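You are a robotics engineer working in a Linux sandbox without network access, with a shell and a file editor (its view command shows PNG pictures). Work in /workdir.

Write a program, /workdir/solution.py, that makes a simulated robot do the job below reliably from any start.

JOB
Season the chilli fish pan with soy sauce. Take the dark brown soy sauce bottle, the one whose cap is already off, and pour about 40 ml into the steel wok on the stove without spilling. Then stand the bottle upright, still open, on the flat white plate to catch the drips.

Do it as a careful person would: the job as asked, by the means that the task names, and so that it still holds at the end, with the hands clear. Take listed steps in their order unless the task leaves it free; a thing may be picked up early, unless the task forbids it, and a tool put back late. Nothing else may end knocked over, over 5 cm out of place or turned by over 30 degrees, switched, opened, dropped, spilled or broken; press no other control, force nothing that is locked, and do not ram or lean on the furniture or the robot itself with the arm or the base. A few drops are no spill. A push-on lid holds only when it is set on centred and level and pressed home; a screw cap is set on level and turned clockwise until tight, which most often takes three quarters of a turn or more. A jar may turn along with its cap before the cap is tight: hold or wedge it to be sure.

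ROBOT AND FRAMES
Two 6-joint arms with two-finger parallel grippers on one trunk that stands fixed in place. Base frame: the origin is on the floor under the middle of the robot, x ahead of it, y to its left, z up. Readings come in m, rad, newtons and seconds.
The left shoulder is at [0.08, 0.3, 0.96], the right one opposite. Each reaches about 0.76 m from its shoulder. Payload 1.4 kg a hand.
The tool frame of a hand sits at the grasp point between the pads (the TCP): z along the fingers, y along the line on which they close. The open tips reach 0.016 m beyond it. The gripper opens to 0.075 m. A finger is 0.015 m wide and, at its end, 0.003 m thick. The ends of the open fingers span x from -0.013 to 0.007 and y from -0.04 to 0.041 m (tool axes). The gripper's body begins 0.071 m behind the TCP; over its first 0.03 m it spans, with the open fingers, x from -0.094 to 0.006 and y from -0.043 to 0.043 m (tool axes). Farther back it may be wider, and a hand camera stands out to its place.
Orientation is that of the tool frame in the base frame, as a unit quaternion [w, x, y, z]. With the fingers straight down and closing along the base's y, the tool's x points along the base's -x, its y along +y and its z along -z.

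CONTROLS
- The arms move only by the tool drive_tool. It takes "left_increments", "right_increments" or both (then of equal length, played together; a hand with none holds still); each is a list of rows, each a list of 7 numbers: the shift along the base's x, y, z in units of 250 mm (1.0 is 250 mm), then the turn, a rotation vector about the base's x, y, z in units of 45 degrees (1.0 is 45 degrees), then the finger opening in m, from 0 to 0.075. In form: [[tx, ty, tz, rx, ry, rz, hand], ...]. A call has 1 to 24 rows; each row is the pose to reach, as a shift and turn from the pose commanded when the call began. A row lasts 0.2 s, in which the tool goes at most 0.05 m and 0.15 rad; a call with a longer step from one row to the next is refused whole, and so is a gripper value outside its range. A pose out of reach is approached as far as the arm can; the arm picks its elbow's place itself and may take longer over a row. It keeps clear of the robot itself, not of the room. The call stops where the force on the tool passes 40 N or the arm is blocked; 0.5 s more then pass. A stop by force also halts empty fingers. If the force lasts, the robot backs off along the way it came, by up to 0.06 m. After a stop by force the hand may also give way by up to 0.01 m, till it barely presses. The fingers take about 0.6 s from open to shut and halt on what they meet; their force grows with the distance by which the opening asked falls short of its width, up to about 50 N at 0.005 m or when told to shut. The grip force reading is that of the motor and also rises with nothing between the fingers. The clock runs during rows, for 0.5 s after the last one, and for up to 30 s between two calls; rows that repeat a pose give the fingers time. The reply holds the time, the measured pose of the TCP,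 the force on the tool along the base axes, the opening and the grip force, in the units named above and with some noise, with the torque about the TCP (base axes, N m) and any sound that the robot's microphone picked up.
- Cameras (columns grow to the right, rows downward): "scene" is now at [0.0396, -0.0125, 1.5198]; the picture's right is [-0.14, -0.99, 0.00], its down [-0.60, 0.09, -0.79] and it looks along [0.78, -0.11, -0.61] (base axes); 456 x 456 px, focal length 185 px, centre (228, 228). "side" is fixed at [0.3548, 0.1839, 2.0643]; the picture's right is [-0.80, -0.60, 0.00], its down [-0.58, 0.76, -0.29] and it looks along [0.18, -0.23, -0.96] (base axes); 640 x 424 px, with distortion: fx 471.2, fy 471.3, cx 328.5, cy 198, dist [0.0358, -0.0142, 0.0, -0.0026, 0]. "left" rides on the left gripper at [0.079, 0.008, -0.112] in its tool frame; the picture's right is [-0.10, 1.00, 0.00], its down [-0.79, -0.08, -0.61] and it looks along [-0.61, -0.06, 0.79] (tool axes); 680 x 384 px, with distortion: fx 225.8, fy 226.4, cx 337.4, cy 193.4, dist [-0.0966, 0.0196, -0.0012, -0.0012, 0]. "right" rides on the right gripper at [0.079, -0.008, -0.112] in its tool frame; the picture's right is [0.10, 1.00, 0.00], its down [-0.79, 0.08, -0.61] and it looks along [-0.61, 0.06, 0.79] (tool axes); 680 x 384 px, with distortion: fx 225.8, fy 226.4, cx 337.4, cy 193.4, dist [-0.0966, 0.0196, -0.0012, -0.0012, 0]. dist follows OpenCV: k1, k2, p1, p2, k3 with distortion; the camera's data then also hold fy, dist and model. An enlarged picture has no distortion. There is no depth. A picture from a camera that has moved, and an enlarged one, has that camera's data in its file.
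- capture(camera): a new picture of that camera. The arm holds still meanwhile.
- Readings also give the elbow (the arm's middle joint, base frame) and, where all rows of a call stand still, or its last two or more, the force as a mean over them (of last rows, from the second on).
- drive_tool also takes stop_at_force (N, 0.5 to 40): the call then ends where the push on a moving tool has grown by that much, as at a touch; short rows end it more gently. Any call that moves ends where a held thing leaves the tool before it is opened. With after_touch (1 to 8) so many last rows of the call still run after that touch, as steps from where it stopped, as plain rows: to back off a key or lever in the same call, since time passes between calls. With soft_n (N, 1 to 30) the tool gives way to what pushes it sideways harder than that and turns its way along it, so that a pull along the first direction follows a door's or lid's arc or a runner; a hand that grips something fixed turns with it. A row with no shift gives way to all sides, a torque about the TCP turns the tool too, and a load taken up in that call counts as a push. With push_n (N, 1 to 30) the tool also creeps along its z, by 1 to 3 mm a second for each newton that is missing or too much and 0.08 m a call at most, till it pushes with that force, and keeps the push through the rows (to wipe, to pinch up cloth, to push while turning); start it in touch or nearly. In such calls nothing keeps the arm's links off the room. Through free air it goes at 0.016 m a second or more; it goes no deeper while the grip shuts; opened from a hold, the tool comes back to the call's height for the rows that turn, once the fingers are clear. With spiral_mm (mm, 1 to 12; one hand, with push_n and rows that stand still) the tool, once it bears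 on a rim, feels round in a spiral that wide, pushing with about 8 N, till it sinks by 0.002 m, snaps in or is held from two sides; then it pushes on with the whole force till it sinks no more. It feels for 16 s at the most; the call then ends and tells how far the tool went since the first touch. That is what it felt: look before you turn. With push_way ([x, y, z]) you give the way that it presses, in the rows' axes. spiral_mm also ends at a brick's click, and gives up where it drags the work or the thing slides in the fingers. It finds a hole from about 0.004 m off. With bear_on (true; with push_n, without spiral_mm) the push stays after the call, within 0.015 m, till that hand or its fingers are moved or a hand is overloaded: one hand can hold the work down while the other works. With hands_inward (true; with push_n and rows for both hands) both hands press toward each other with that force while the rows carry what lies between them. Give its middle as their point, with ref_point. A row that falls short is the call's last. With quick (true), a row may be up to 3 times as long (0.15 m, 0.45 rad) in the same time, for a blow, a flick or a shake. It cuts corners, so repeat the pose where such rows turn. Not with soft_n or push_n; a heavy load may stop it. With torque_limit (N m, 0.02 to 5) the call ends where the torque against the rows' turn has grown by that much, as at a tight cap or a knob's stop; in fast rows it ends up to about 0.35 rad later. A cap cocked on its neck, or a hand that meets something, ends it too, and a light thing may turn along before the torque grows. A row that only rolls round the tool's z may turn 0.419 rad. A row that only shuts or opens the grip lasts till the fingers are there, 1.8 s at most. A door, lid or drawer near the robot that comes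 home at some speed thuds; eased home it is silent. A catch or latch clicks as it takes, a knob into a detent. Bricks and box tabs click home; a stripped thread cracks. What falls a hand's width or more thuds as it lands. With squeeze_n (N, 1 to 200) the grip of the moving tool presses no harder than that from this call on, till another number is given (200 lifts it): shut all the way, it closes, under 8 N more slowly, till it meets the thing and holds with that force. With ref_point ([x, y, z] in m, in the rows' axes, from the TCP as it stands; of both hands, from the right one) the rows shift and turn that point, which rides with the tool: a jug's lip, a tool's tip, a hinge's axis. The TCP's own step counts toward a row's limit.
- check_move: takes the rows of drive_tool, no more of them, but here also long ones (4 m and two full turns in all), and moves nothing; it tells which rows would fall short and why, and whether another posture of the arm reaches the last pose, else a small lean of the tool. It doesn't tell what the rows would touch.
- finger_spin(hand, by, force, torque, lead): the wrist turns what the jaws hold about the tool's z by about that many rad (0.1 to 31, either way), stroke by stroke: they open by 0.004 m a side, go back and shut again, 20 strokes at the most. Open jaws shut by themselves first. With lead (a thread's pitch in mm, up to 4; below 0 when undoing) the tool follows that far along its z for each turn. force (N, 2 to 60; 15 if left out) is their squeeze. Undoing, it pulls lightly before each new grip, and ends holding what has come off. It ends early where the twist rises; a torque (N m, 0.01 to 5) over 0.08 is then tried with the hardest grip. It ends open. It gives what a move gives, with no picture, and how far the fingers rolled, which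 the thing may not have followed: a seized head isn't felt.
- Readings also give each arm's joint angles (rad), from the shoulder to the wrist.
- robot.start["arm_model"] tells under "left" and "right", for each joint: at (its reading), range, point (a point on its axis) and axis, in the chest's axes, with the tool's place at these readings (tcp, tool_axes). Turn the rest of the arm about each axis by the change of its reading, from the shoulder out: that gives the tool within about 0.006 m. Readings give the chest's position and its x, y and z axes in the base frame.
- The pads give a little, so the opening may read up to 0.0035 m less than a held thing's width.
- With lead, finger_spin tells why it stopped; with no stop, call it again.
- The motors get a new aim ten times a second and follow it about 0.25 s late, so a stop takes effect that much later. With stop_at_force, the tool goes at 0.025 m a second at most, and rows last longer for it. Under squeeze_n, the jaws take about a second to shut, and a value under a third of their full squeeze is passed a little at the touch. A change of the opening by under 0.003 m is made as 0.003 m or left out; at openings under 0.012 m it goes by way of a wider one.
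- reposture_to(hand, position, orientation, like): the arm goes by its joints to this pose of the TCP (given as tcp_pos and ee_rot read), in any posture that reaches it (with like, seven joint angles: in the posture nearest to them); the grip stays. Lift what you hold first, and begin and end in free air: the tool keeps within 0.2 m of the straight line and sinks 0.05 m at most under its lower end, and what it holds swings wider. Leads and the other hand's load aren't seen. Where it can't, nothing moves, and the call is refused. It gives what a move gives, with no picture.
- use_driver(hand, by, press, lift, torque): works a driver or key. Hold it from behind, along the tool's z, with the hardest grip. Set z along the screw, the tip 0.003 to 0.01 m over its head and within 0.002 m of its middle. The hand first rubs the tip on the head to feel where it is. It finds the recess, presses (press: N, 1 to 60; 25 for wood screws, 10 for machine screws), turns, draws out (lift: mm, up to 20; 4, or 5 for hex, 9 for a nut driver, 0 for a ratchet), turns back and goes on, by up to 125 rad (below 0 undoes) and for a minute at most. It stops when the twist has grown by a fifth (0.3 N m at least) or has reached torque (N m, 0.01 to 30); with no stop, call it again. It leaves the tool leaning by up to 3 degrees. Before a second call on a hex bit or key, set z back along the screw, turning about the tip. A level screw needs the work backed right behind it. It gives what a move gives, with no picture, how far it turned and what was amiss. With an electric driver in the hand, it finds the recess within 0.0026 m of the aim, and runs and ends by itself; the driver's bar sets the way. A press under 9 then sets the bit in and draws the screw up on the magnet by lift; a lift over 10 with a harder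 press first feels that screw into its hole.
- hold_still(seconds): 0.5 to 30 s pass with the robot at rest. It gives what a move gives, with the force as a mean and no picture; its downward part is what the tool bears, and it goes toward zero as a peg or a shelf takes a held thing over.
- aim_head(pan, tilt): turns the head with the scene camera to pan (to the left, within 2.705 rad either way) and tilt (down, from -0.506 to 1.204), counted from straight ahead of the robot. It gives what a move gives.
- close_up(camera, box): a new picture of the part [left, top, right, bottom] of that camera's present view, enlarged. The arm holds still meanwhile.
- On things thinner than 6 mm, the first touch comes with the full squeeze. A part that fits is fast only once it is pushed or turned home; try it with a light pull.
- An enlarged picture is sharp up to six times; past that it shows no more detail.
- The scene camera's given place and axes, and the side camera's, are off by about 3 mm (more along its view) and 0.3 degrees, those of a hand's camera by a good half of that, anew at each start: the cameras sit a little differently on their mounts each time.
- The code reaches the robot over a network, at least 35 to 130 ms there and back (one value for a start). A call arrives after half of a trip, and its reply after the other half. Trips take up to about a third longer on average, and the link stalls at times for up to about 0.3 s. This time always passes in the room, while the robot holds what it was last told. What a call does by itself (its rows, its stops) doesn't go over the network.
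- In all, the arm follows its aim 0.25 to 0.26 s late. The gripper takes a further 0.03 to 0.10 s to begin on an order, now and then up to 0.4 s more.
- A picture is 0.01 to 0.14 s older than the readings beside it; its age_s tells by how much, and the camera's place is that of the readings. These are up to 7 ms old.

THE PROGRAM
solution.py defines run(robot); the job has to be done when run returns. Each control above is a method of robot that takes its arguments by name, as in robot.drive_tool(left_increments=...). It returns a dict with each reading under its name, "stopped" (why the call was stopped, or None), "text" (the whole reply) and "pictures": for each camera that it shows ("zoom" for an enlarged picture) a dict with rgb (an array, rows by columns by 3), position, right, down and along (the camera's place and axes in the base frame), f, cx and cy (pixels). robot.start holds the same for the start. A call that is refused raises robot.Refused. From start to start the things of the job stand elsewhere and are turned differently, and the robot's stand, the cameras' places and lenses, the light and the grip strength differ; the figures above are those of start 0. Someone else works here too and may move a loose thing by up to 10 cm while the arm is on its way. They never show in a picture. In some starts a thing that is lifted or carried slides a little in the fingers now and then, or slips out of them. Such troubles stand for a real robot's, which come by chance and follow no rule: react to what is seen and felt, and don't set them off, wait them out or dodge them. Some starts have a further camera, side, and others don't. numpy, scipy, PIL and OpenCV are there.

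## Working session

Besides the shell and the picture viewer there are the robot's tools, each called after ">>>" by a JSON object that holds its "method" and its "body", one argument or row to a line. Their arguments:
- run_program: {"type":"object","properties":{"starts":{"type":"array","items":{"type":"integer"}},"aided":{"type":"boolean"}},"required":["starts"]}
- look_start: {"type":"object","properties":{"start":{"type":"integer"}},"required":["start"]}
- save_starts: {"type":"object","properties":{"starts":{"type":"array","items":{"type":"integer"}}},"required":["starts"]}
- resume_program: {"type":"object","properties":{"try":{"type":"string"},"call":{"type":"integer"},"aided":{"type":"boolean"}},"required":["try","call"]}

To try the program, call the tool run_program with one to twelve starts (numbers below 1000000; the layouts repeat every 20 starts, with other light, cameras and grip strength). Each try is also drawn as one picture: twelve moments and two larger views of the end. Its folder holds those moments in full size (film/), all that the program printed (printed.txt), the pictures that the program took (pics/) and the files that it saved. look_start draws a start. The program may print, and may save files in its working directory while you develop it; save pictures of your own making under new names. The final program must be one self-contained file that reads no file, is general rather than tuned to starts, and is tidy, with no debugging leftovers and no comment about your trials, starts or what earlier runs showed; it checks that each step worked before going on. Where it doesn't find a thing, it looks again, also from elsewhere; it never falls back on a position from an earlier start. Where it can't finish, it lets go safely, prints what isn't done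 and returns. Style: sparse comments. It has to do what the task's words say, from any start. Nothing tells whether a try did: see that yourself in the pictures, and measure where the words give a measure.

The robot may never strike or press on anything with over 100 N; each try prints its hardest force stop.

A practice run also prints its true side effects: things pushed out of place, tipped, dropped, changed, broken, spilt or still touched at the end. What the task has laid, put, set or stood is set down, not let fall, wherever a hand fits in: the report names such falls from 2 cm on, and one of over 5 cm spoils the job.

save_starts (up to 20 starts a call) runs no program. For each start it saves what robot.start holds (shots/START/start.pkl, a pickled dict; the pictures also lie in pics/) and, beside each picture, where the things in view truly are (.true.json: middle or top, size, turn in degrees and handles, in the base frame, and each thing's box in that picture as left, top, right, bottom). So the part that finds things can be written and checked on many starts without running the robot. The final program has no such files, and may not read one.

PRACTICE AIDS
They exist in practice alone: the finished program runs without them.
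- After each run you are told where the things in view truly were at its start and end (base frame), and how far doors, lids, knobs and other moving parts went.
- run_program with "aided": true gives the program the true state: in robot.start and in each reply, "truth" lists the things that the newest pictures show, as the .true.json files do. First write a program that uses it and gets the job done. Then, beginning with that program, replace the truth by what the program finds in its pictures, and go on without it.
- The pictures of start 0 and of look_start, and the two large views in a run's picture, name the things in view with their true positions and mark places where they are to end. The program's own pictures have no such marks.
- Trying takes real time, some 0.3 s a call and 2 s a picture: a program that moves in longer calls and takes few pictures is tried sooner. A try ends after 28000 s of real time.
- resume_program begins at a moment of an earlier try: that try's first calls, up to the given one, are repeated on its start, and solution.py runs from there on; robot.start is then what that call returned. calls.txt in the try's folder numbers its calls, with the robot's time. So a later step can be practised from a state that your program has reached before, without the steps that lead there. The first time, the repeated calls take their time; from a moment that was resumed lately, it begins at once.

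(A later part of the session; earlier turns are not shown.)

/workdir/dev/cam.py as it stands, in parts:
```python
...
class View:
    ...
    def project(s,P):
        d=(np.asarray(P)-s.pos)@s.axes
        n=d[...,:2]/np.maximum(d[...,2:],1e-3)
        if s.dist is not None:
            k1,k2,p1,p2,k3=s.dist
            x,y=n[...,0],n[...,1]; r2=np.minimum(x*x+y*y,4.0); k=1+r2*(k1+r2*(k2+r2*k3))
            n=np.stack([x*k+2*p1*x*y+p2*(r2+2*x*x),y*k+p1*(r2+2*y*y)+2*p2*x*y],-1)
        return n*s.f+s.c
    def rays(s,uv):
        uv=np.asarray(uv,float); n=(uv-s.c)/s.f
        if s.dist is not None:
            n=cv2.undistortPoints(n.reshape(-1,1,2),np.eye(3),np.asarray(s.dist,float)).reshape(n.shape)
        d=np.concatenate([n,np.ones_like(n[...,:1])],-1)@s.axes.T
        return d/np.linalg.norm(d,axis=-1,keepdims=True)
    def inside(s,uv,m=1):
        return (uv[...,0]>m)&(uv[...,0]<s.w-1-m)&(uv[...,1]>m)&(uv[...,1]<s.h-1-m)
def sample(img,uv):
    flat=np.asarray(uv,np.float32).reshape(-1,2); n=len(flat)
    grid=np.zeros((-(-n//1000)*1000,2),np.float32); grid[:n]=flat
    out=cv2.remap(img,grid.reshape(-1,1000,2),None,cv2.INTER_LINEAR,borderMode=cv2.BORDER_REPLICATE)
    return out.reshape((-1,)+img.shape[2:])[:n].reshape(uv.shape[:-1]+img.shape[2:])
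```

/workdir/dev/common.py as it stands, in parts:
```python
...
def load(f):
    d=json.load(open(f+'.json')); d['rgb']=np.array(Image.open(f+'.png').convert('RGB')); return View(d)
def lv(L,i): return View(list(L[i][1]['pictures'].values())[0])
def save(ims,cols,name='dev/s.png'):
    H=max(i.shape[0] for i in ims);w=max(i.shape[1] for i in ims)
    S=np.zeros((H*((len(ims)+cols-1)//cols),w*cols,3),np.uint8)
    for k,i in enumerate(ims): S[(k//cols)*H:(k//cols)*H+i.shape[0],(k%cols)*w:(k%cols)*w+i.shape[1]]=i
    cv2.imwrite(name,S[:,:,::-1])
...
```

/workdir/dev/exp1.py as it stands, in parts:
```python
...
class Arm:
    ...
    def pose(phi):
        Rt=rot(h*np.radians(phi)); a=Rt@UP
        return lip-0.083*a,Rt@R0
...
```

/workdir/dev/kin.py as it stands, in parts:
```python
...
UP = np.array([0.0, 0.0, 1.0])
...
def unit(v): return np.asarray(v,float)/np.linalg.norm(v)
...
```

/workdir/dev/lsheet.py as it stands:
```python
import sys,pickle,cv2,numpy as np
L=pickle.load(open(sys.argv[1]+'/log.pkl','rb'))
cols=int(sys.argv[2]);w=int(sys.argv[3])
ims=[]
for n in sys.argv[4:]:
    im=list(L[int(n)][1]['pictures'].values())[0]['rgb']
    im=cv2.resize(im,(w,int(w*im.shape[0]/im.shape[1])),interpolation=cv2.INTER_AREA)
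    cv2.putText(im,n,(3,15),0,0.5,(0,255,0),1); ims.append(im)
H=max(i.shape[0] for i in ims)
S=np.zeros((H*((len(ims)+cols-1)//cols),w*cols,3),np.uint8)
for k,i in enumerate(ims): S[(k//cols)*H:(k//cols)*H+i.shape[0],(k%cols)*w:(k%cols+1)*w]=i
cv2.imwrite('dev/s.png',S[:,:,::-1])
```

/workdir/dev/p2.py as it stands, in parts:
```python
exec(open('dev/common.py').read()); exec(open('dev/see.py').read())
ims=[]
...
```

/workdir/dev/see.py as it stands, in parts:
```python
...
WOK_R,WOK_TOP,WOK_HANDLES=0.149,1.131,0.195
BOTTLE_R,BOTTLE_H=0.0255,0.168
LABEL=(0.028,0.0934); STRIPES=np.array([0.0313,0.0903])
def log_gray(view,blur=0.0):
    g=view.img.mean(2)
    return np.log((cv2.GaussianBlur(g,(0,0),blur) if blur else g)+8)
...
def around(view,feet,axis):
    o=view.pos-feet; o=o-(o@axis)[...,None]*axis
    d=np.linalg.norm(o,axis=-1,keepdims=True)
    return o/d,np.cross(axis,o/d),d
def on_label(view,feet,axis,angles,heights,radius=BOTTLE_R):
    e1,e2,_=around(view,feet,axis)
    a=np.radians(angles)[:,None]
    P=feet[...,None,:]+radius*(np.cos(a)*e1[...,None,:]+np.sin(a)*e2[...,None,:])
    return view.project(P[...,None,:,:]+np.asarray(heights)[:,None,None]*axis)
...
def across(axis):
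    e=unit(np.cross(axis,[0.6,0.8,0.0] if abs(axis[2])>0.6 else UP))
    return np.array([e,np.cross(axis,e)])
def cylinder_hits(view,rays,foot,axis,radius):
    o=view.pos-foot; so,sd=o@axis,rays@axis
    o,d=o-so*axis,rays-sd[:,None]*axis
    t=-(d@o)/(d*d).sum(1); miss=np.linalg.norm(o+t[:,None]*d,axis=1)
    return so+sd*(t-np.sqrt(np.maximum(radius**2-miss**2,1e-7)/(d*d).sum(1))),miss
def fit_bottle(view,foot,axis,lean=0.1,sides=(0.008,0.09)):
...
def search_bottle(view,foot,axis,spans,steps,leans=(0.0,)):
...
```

View /workdir/dev/s.png

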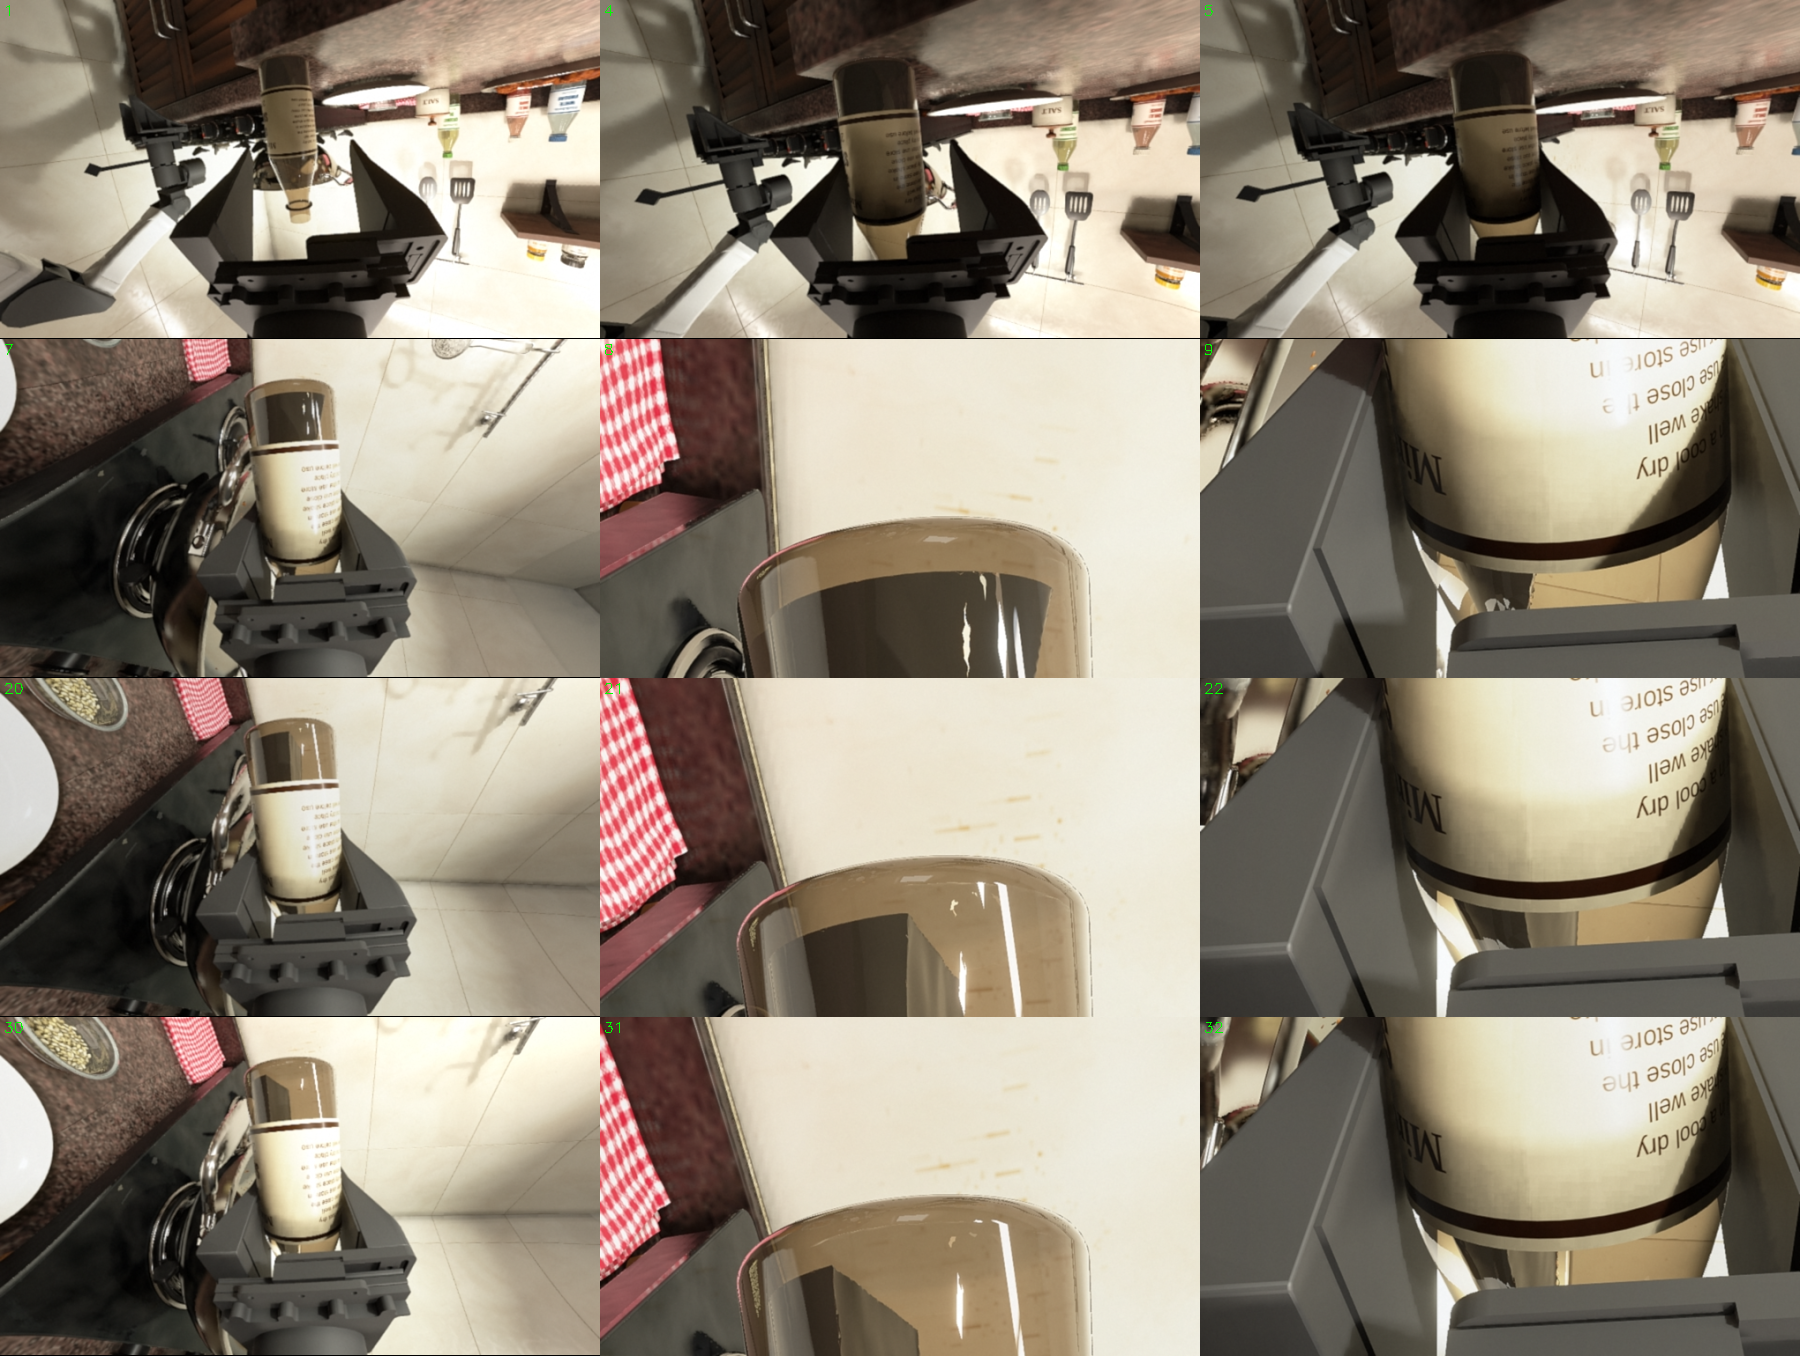

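```bash
cd /workdir; python dev/lsheet.py runs/004_start6 3 600 0 2 3 8 12 15 18 21 26 31 37 40; cat > dev/e1.py <<'E'
exec(open('dev/common.py').read())
for run in ('004_start0','004_start6'):
    L=pickle.load(open(f'runs/{run}/log.pkl','rb'))
    for i,(tag,r,p,R,q) in enumerate(L):
        if tag=='hand':
            bt=[t for t in r['truth'] if t['name']=='soy sauce bottle']
            if i in (1,4,5,6,7,20,30,39,42): print(i,r['clock'],p,q,[(b['centre'],b['tilt'],b['yaw'],b['foot_top_z'],b['size']) for b in bt])
E
python dev/e1.py
```

```text
Traceback (most recent call last):
  File "/workdir/dev/e1.py", line 7, in <module>
    if i in (1,4,5,6,7,20,30,39,42): print(i,r['clock'],p,q,[(b['centre'],b['tilt'],b['yaw'],b['foot_top_z'],b['size']) for b in bt])
                                             ~^^^^^^^^^
KeyError: 'clock'
```

View /workdir/dev/s.png

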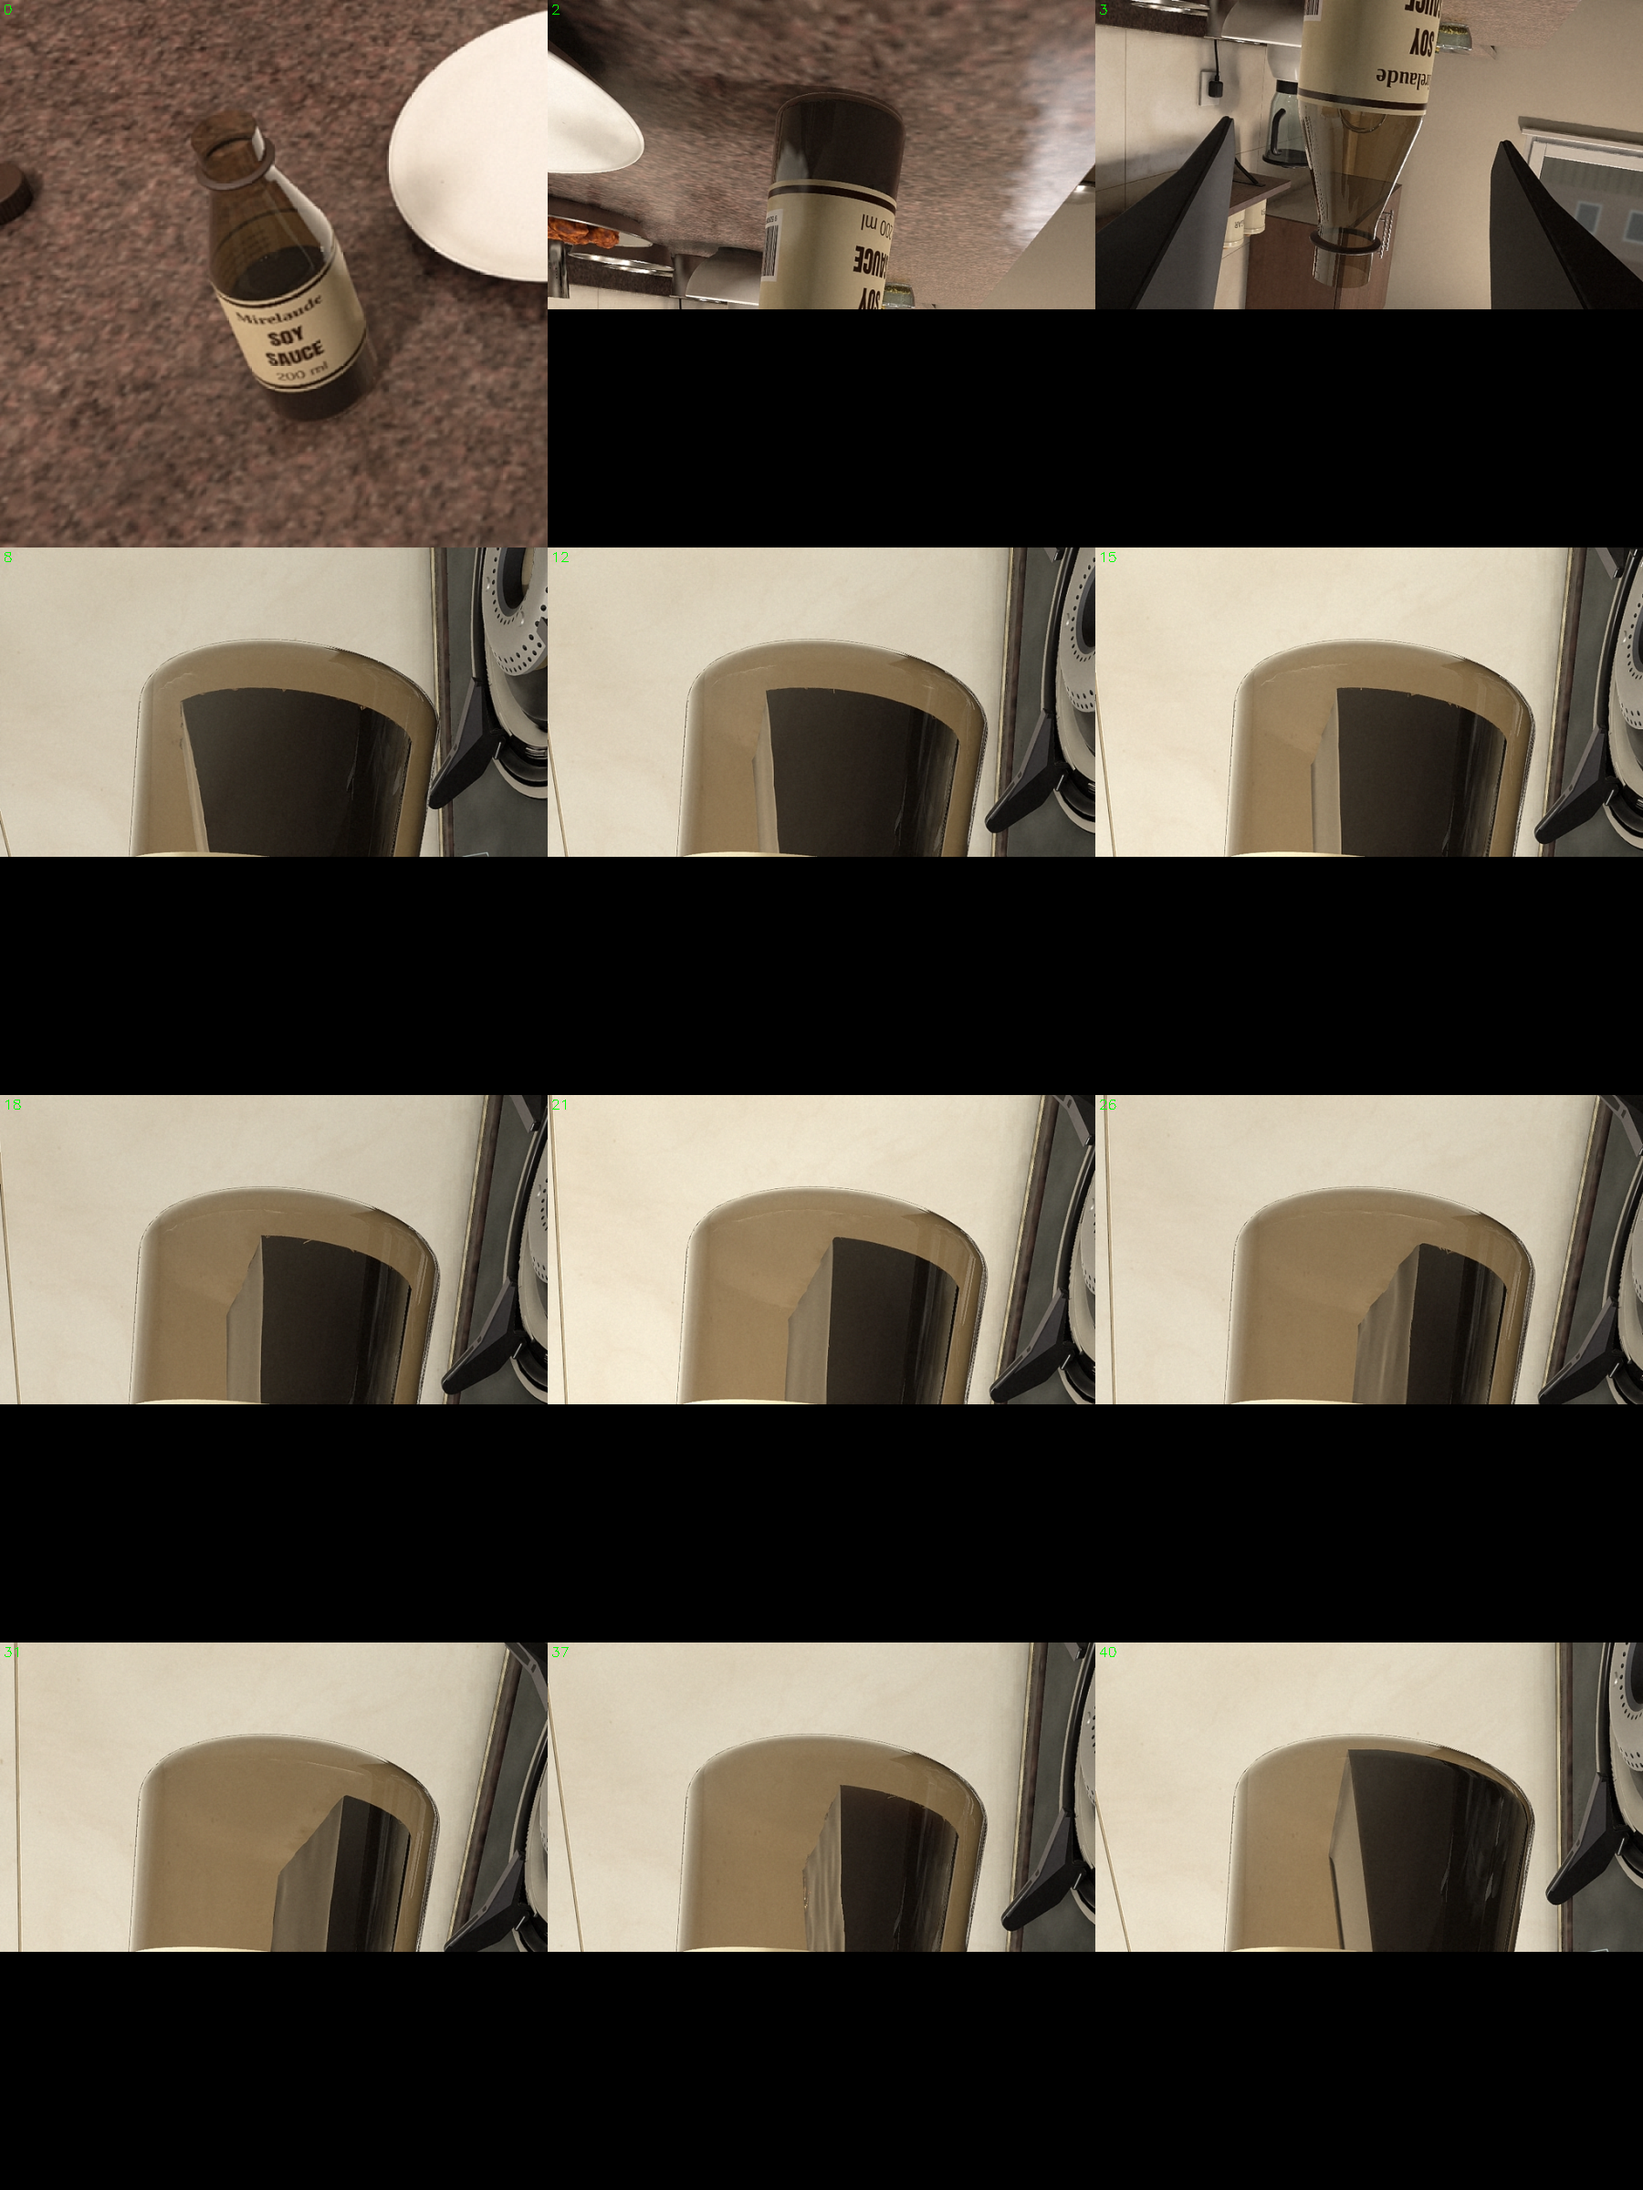

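```bash
cd /workdir; cat > dev/e1.py <<'E'
exec(open('dev/common.py').read())
for run in ('004_start0','004_start6'):
    L=pickle.load(open(f'runs/{run}/log.pkl','rb'))
    for i,(tag,r,p,R,q) in enumerate(L):
        if tag=='hand':
            bt=[t for t in r['truth'] if t['name']=='soy sauce bottle']
            if i in (1,4,5,6,7,20,30,39,42): print(i,p,q,[(b['centre'],b['tilt'],b['yaw'],b['foot_top_z']) for b in bt])
print(L[1][1].keys(), {k:v for k,v in list(L[1][1]['pictures'].values())[0].items() if k!='rgb'})
E
python dev/e1.py
cat > dev/g3.py <<'E'
exec(open('dev/common.py').read()); exec(open('dev/see.py').read())
ims=[]
def edges_of(view,f,a,reach=0.0012):
    soft=cv2.GaussianBlur(np.sqrt(view.img),(0,0),0.6); g=log_gray(view)
    A=np.linspace(-70,70,29); H=np.linspace(0.03,0.092,30)
    d=np.arange(-0.002,0.002,0.00005); arcs=[]
    for j,s in enumerate(STRIPES):
        at=lambda k: sample(g,on_label(view,f,a,A,s+d+k))
        dip=(at(-0.002)+at(0.002))/2-(at(-0.001)+at(0)+at(0.001))/3
        uv=on_label(view,f,a,A,s+d)[gaussian_filter1d(dip,6,axis=0).argmax(0),np.arange(len(A))]
        arcs+=[(*p,j) for p in uv[(dip.max(0)>0.15)&view.inside(uv,8)]]
    arcs=np.array(arcs).reshape(-1,3)
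    e1,e2,dist=around(view,f,a); c=BOTTLE_R/dist[0]; d=np.arange(-reach,reach,0.00005); edges=[]
    for sign in (-1,1):
        n=c*e1+sign*np.sqrt(1-c*c)*e2
        P=f+H[:,None,None]*a+(BOTTLE_R+d)[:,None]*n
        step=np.linalg.norm(sample(soft,view.project(P+0.0003*n))-sample(soft,view.project(P-0.0003*n)),axis=-1)
        uv=view.project(P[np.arange(len(H)),step.argmax(1)])
        edges+=list(uv[(step.max(1)>0.6)&view.inside(uv,3)])
    return view.rays(arcs[:,:2]),arcs[:,2].astype(int),view.rays(np.array(edges))
out={}
for run,b in (('004_start0',[0.402,0.114,0.91]),('004_start6',[0.502,-0.093,0.91])):
    L=pickle.load(open(f'runs/{run}/log.pkl','rb'))
    v=lv(L,1); C=search_bottle(v,np.array(b),UP,(0.03,0.035,0.045),(0.005,0.0035,0.0013),(-0.1,-0.033,0.033,0.1))
    f,a,_=max([fit_bottle(v,c[1],c[2]) for c in C],key=lambda x:x[2])
    D=[edges_of(lv(L,i),f,a) for i in (2,3)]
    ra=np.vstack([d[0] for d in D]); j=np.concatenate([d[1] for d in D]); re=np.vstack([d[2] for d in D])
    E=across(a); pose=lambda x:(f+x[:3],unit(a+x[3:5]@E))
    def miss(x):
        s,_=cylinder_hits(v,ra,*pose(x),BOTTLE_R); _,r=cylinder_hits(v,re,*pose(x),BOTTLE_R)
        return 1000*np.r_[s-STRIPES[j]-j*x[5],r-BOTTLE_R]
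    x=least_squares(miss,np.zeros(6),loss='cauchy',f_scale=0.1,x_scale=0.01).x
    print(run,x,np.median(np.abs(miss(x))),'spacing',STRIPES[1]-STRIPES[0]+x[5]); f,a=pose(x); print(f-b,a)
    e1,e2,dist=around(v,f,a)
    S=np.arange(0.18,-0.012,-0.0002); X=np.arange(-0.032,0.032,0.0002)
    def pic(P):
        o=np.zeros(P.shape[:2]+(3,),np.uint8)
        for i in (2,3):
            w=lv(L,i); uv=w.project(P); m=w.inside(uv); o[m]=(255*(sample(w.img,uv)[m]/255)**0.6)
        for k,s in enumerate(S):
            if abs(s*200-round(s*200))<1e-6:
                o[k,:6]=o[k,-6:]=o[k,158:162]=(0,255,0)
                if round(s*200)%2==0: cv2.putText(o,'%d'%round(s*1000),(7,k+4),0,0.4,(0,255,0))
        return o
    ims.append(pic(f+S[:,None,None]*a+X[:,None]*e2+np.sqrt(np.maximum(BOTTLE_R**2-X**2,0))[:,None]*e1))
    ims.append(pic(f+S[:,None,None]*a+X[:,None]*e2))
save(ims,4)
E
python dev/g3.py
```

```text
1 [0.3344 0.1506 1.0236] [ 0.501 -0.691  2.552  0.077  1.574 -0.002] [([0.402, 0.114, 0.994], 0, -46.0, [0.91, 1.078])]
4 [0.403  0.1135 0.9943] [ 0.501 -0.279  2.466 -0.251  1.576 -0.002] [([0.402, 0.114, 0.994], 0, -46.0, [0.91, 1.078])]
5 [0.4039 0.1123 0.9956] [ 0.497 -0.279  2.466 -0.26   1.567  0.002] [([0.406, 0.122, 0.994], 0, -42.0, [0.91, 1.078])]
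6 [0.4018 0.1143 1.0829] [ 0.499 -0.325  2.089  0.229  1.576  0.   ] [([0.403, 0.125, 1.082], 3, -42.0, [0.996, 1.167])]
7 [0.6844 0.0405 1.1889] [ 0.55   0.864  0.614  0.148  1.981 -1.278] [([0.677, 0.036, 1.167], 76, -33.0, [1.117, 1.217])]
20 [0.6853 0.0364 1.189 ] [ 0.555  0.876  0.607  0.169  1.976 -1.487] [([0.678, 0.031, 1.165], 87, -32.0, [1.127, 1.202])]
30 [0.686  0.0365 1.1955] [ 0.555  0.881  0.599  0.155  1.976 -1.532] [([0.679, 0.03, 1.168], 89, -31.0, [1.135, 1.202])]
39 [0.6849 0.0378 1.1887] [ 0.553  0.874  0.609  0.138  1.986 -1.292] [([0.678, 0.033, 1.167], 77, -33.0, [1.118, 1.216])]
42 [0.4048 0.1108 0.9995] [ 0.501 -0.283  2.475 -0.288  1.573  0.005] [([0.394, 0.128, 0.996], 8, -41.0, [0.909, 1.083])]
1 [ 0.43   -0.1253  1.0233] [ 0.44  -0.241  2.318 -0.141  1.567  0.002] [([0.502, -0.093, 0.994], 0, -111.0, [0.91, 1.078])]
4 [ 0.5036 -0.0922  0.9945] [ 0.438  0.113  2.112 -0.295  1.569 -0.005] [([0.502, -0.093, 0.994], 0, -111.0, [0.91, 1.078])]
5 [ 0.5042 -0.0912  0.9955] [ 0.436  0.113  2.112 -0.3    1.564  0.   ] [([0.503, -0.094, 0.994], 0, -111.0, [0.91, 1.078])]
6 [ 0.4985 -0.094   1.0787] [ 0.442  0.042  1.794  0.157  1.578 -0.002] [([0.497, -0.098, 1.077], 4, -111.0, [0.99, 1.163])]
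7 [ 0.3371 -0.6426  1.1911] [-0.646 -0.19   1.976 -0.108  1.995 -1.271] [([0.343, -0.637, 1.185], 75, 155.0, [1.128, 1.242])]
20 [ 0.3376 -0.6438  1.2021] [-0.644 -0.19   1.976 -0.117  1.993 -1.491] [([0.344, -0.638, 1.196], 86, 146.0, [1.154, 1.237])]
30 [ 0.3379 -0.6433  1.2044] [-0.642 -0.192  1.976 -0.117  1.993 -1.534] [([0.344, -0.638, 1.198], 89, 143.0, [1.16, 1.236])]
39 [ 0.3367 -0.6431  1.197 ] [-0.644 -0.194  1.976 -0.131  2.002 -1.286] [([0.343, -0.637, 1.192], 76, 154.0, [1.136, 1.247])]
42 [ 0.5029 -0.0927  0.9957] [ 0.433  0.106  2.128 -0.316  1.557 -0.005] [([0.501, -0.095, 0.994], 1, -110.0, [0.91, 1.079])]
dict_keys(['stopped', 'text', 'taken', 'truth', 'pictures']) {'position': array([ 0.3129, -0.1883,  0.9891]), 'right': array([-0.4578,  0.8847, -0.0876]), 'down': array([-0.2944, -0.0578,  0.9539]), 'along': array([0.8389, 0.4625, 0.2871]), 'f': 225.8, 'cx': 337.4, 'cy': 193.4, 'fy': 226.4, 'dist': array([-0.0966,  0.0196, -0.0012, -0.0012,  0.    ]), 'model': 'radial', 'age_s': 0.032}
004_start0 [-0.0049  0.0028  0.0004 -0.0116  0.0041 -0.0018] 0.04801639463918733 spacing 0.05722865868863638
[-0.0036 -0.0096  0.0316] [-0.0662  0.0578  0.9961]
004_start6 [ 0.0004 -0.0001  0.0001  0.0005  0.0069 -0.0001] 0.09889203627294965 spacing 0.0588742468452404
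[0.0021 0.0088 0.0105] [-0.0188 -0.0456  0.9988]
```

View /workdir/dev/s.png

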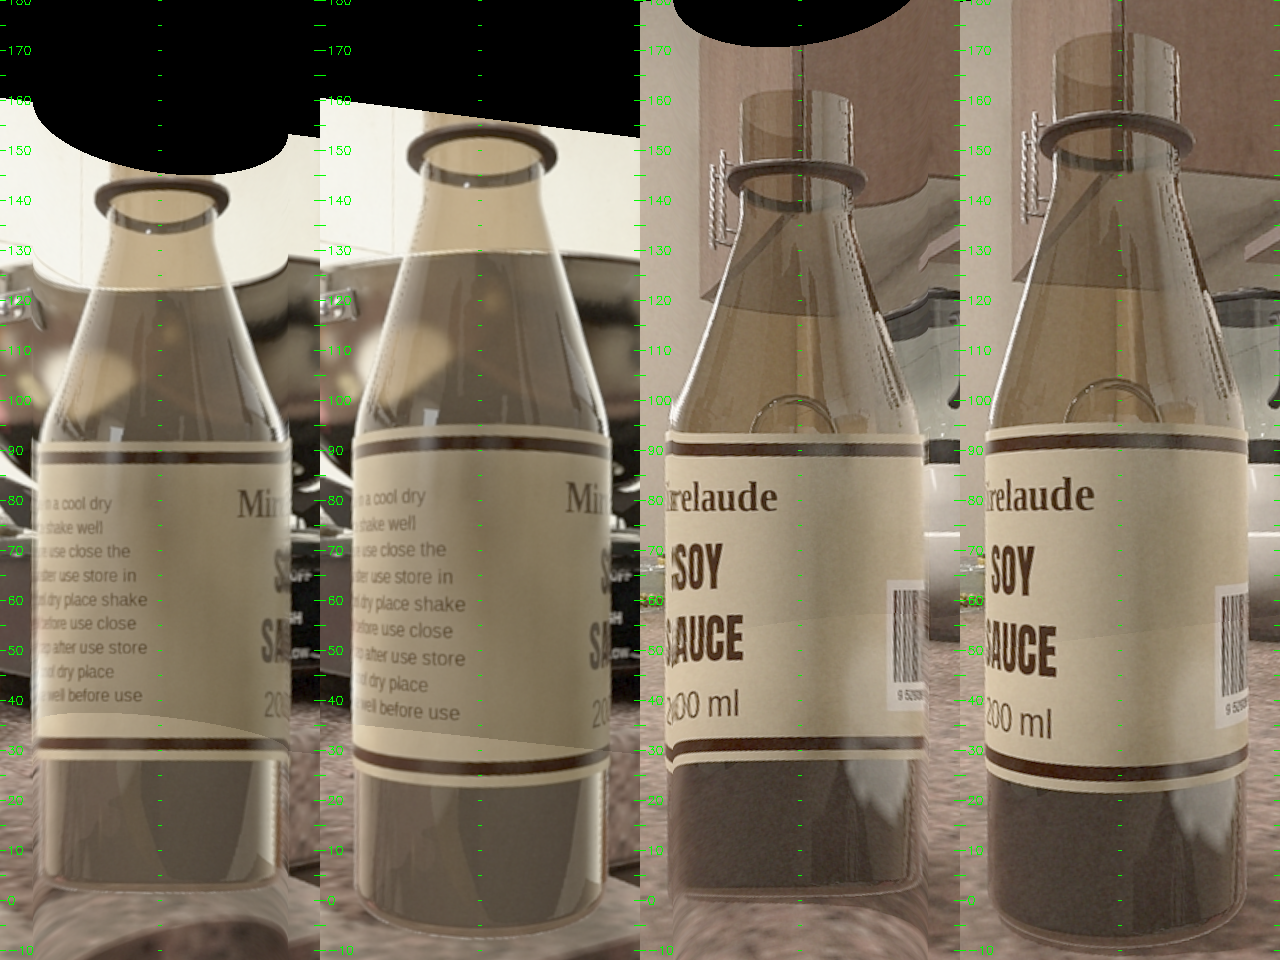

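```bash
cd /workdir; cat > dev/g4.py <<'E'
src=open('dev/g3.py').read(); exec(src[:src.index('out={}')])
for run,b in (('004_start0',[0.402,0.114,0.91]),('004_start6',[0.502,-0.093,0.91])):
    L=pickle.load(open(f'runs/{run}/log.pkl','rb'))
    for i in (0,1,4,7,14,20,30):
        v=lv(L,i); _,r,p,R,q=L[i]; f,a=np.array(b),UP
        if i>=5: a=R@L[4][3].T@UP; f=p-0.083*a
        if i==0: C=search_bottle(v,f,a,(0.02,0.02,0),(0.0007,0.001,1))
        else: C=search_bottle(v,f,a,(0.03,0.035,0.045),(0.005,0.0035,0.0013),(-0.1,-0.033,0.033,0.1))
        f,a,_=max([fit_bottle(v,c[1],c[2]) for c in C],key=lambda x:x[2])
        for it in range(2):
            ra,j,re=edges_of(v,f,a)
            E=across(a); pose=lambda x:(f+x[:3],unit(a+x[3:5]@E))
            def miss(x):
                s,_=cylinder_hits(v,ra,*pose(x),BOTTLE_R); _,r=cylinder_hits(v,re,*pose(x),BOTTLE_R)
                return 1000*np.r_[s-STRIPES[j]-j*x[5],r-BOTTLE_R]
            x=least_squares(miss,np.zeros(6),loss='cauchy',f_scale=0.1,x_scale=0.01).x
            m=np.median(np.abs(miss(x))); f,a=pose(x)
        print(run,i,'res %.3f spacing %.4f'%(m,STRIPES[1]-STRIPES[0]+x[5]),len(ra),len(re),f-b if i<5 else R.T@(f+0.083*a-p),a if i<5 else R.T@a)
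        if i in (0,1,4,20):
            e1,e2,dist=around(v,f,a)
            S=np.arange(0.18,-0.012,-0.0002); X=np.arange(-0.032,0.032,0.0003)
            P=f+S[:,None,None]*a+X[:,None]*e2
            o=(255*(sample(v.img,v.project(P))/255)**0.6).astype(np.uint8)
            an=np.degrees(np.arccos(BOTTLE_R/dist[0]))
            for s,rad in ((0,0.0235),(0.152,0.0155),(0.168,0.0124),(STRIPES[0],0.0255),(STRIPES[1]+x[5],0.0255)):
                d=v.rays(on_label(v,f,a,np.arange(0,360,12),[s],rad)[0]); t=((f-v.pos)@e1)/(d@e1); Q=v.pos+t[:,None]*d-f
                for u in Q: cv2.circle(o,(int((u@e2+0.032)/0.0003),int((0.18-u@a)/0.0002)),1,(0,255,0),-1)
            ims.append(o)
save(ims,8)
E
python dev/g4.py
```

```text
004_start0 0 res 0.057 spacing 0.0572 58 58 [-0.0018  0.0022  0.0104] [0.0019 0.0011 1.    ]
004_start0 1 res 0.077 spacing 0.0554 58 57 [-0.0082 -0.007   0.0323] [-0.0674  0.0597  0.9959]
004_start0 4 res 0.092 spacing 0.0569 55 60 [-0.0062 -0.0078  0.0238] [-0.0564  0.0534  0.997 ]
004_start0 7 res 0.110 spacing 0.0573 58 53 [-0.0119  0.0009 -0.0205] [-0.9244 -0.0064 -0.3813]
004_start0 14 res 0.107 spacing 0.0570 57 51 [-0.0116  0.0011 -0.0212] [-0.9236 -0.0052 -0.3834]
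004_start0 20 res 0.095 spacing 0.0571 58 53 [-0.0117  0.001  -0.0211] [-0.9228 -0.0054 -0.3853]
004_start0 30 res 0.060 spacing 0.0571 57 53 [-0.0122 -0.0006 -0.0206] [-0.9225 -0.006  -0.3861]
004_start6 0 res 0.069 spacing 0.0574 55 60 [-0.0053 -0.0021  0.014 ] [-0.0092  0.0031  1.    ]
004_start6 1 res 0.098 spacing 0.0578 58 53 [-0.0014  0.0071  0.0112] [-0.012  -0.0398  0.9991]
004_start6 4 res 0.079 spacing 0.0577 58 57 [-0.0016  0.0069  0.009 ] [-0.0134 -0.044   0.9989]
004_start6 7 res 0.085 spacing 0.0577 58 55 [-0.0057  0.0022 -0.007 ] [-0.9229 -0.018  -0.3845]
004_start6 14 res 0.070 spacing 0.0576 58 57 [-0.0055  0.0017 -0.0071] [-0.9245 -0.0181 -0.3806]
004_start6 20 res 0.076 spacing 0.0576 58 55 [-0.0053  0.0016 -0.0074] [-0.9237 -0.0186 -0.3826]
004_start6 30 res 0.067 spacing 0.0578 58 50 [-0.0053  0.0014 -0.0069] [-0.9219 -0.0196 -0.3869]
```

View /workdir/dev/s.png

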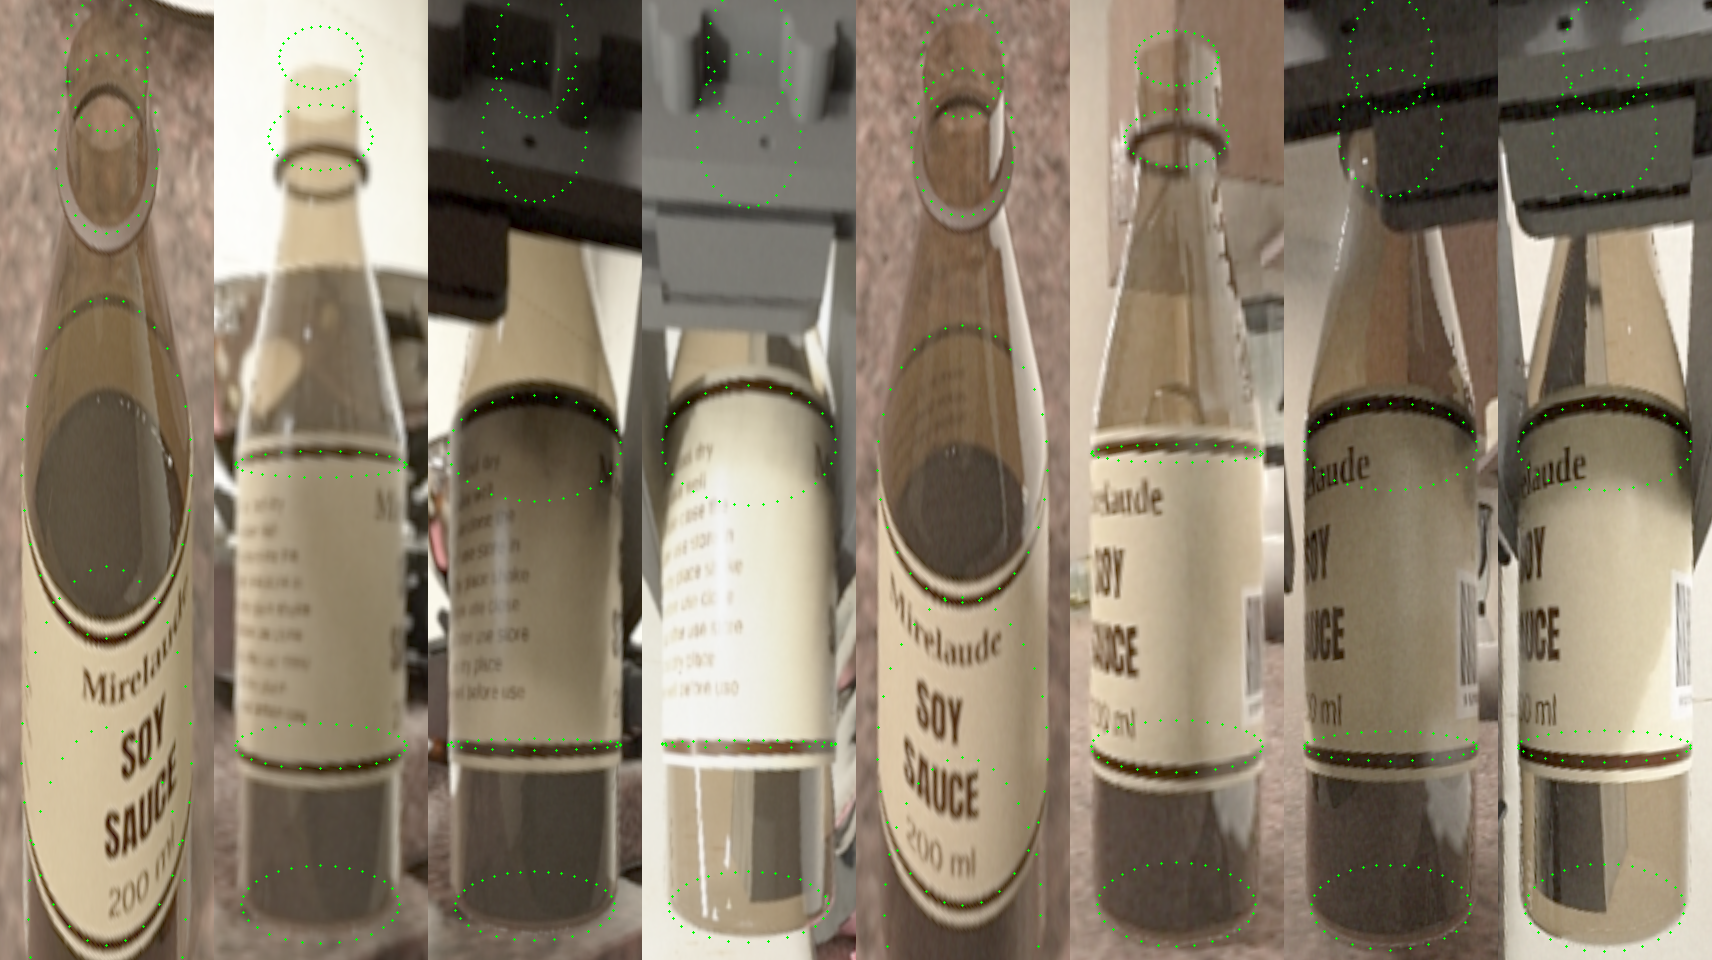

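```bash
cd /workdir; sed -i 's/^BOTTLE_R,BOTTLE_H=0.0255,0.168/BOTTLE_R,BOTTLE_H=0.026,0.168/; s/^LABEL=.*/LABEL=(0.028,0.0925); STRIPES=np.array([0.031,0.0895])/' dev/see.py
cat > dev/g5.py <<'E'
exec(open('dev/common.py').read()); exec(open('dev/see.py').read())
ims=[]
for run in ('004_start0','004_start6'):
    L=pickle.load(open(f'runs/{run}/log.pkl','rb'))
    for i in (7,20,30,39):
        v=lv(L,i); _,r,p,R,q=L[i]
        a=R@L[4][3].T@UP; f=p-0.083*a
        C=search_bottle(v,f,a,(0.03,0.035,0.045),(0.005,0.0035,0.0013),(-0.1,-0.033,0.033,0.1))
        f,a,ql=max([fit_bottle(v,c[1],c[2]) for c in C],key=lambda x:x[2])
        print(run,i,ql,R.T@(f+0.083*a-p),R.T@a,'tilt',np.degrees(np.arccos(a[2])),'true centre - fit',[np.array(t['centre'])-f-0.084*a for t in r['truth'] if t['name']=='soy sauce bottle'])
        w=lv(L,i+1); k=1
        im=cv2.resize((255*(w.rgb/255.)**0.7).astype(np.uint8),None,fx=k,fy=k)
        dist=around(w,f,a)[2][0]
        def dots(P,c):
            for p in P.reshape(-1,2): cv2.circle(im,tuple(int(x) for x in ((p+.5)*k-.5)*16),14,c,-1,cv2.LINE_AA,4)
        for rad,s,c in ((0.0255,0.003,(0,255,0)),(0.0245,0.001,(255,0,0)),(0.0215,0.005,(0,128,255))):
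            an=np.degrees(np.arccos(rad/dist))
            dots(on_label(w,f,a,[-an,an],np.linspace(s,0.028,10),rad),c)
            if rad<0.025: dots(on_label(w,f,a,np.linspace(-an,an,25),[s],rad),c)
        ims.append(im[60:,110:590])
save(ims,4)
E
python dev/g5.py
```

```text
004_start0 7 1.0 [-0.0131  0.0006 -0.0186] [-0.9224 -0.005  -0.3862] tilt 74.81437285772165 true centre - fit [array([ 0.013 ,  0.0061, -0.0272])]
004_start0 20 0.875 [-0.013   0.0007 -0.0188] [-0.9217 -0.0066 -0.3879] tilt 85.97132846554096 true centre - fit [array([ 0.0136,  0.0055, -0.0269])]
004_start0 30 0.90625 [-0.0135 -0.0009 -0.0183] [-0.9199 -0.0083 -0.3922] tilt 88.46066974788627 true centre - fit [array([ 0.0136,  0.005 , -0.0279])]
004_start0 39 1.0 [-0.0129  0.001  -0.0186] [-0.9229 -0.0062 -0.3849] tilt 75.65434636884223 true centre - fit [array([ 0.0135,  0.0056, -0.0271])]
004_start6 7 0.9761904761904762 [-0.0068  0.0024 -0.0053] [-0.9171 -0.0173 -0.3983] tilt 73.31604630688106 true centre - fit [array([ 0.0016, -0.0033, -0.0063])]
004_start6 20 1.0 [-0.0065  0.0019 -0.0056] [-0.9174 -0.0173 -0.3976] tilt 84.86660082129714 true centre - fit [array([ 0.0028, -0.0031, -0.0051])]
004_start6 30 1.0 [-0.0063  0.0016 -0.0054] [-0.9152 -0.0183 -0.4027] tilt 87.03520606682484 true centre - fit [array([ 0.0026, -0.0034, -0.0053])]
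004_start6 39 1.0 [-0.0071  0.0021 -0.0058] [-0.9172 -0.016  -0.3981] tilt 74.29225500071931 true centre - fit [array([ 0.0019, -0.0032, -0.0055])]
```

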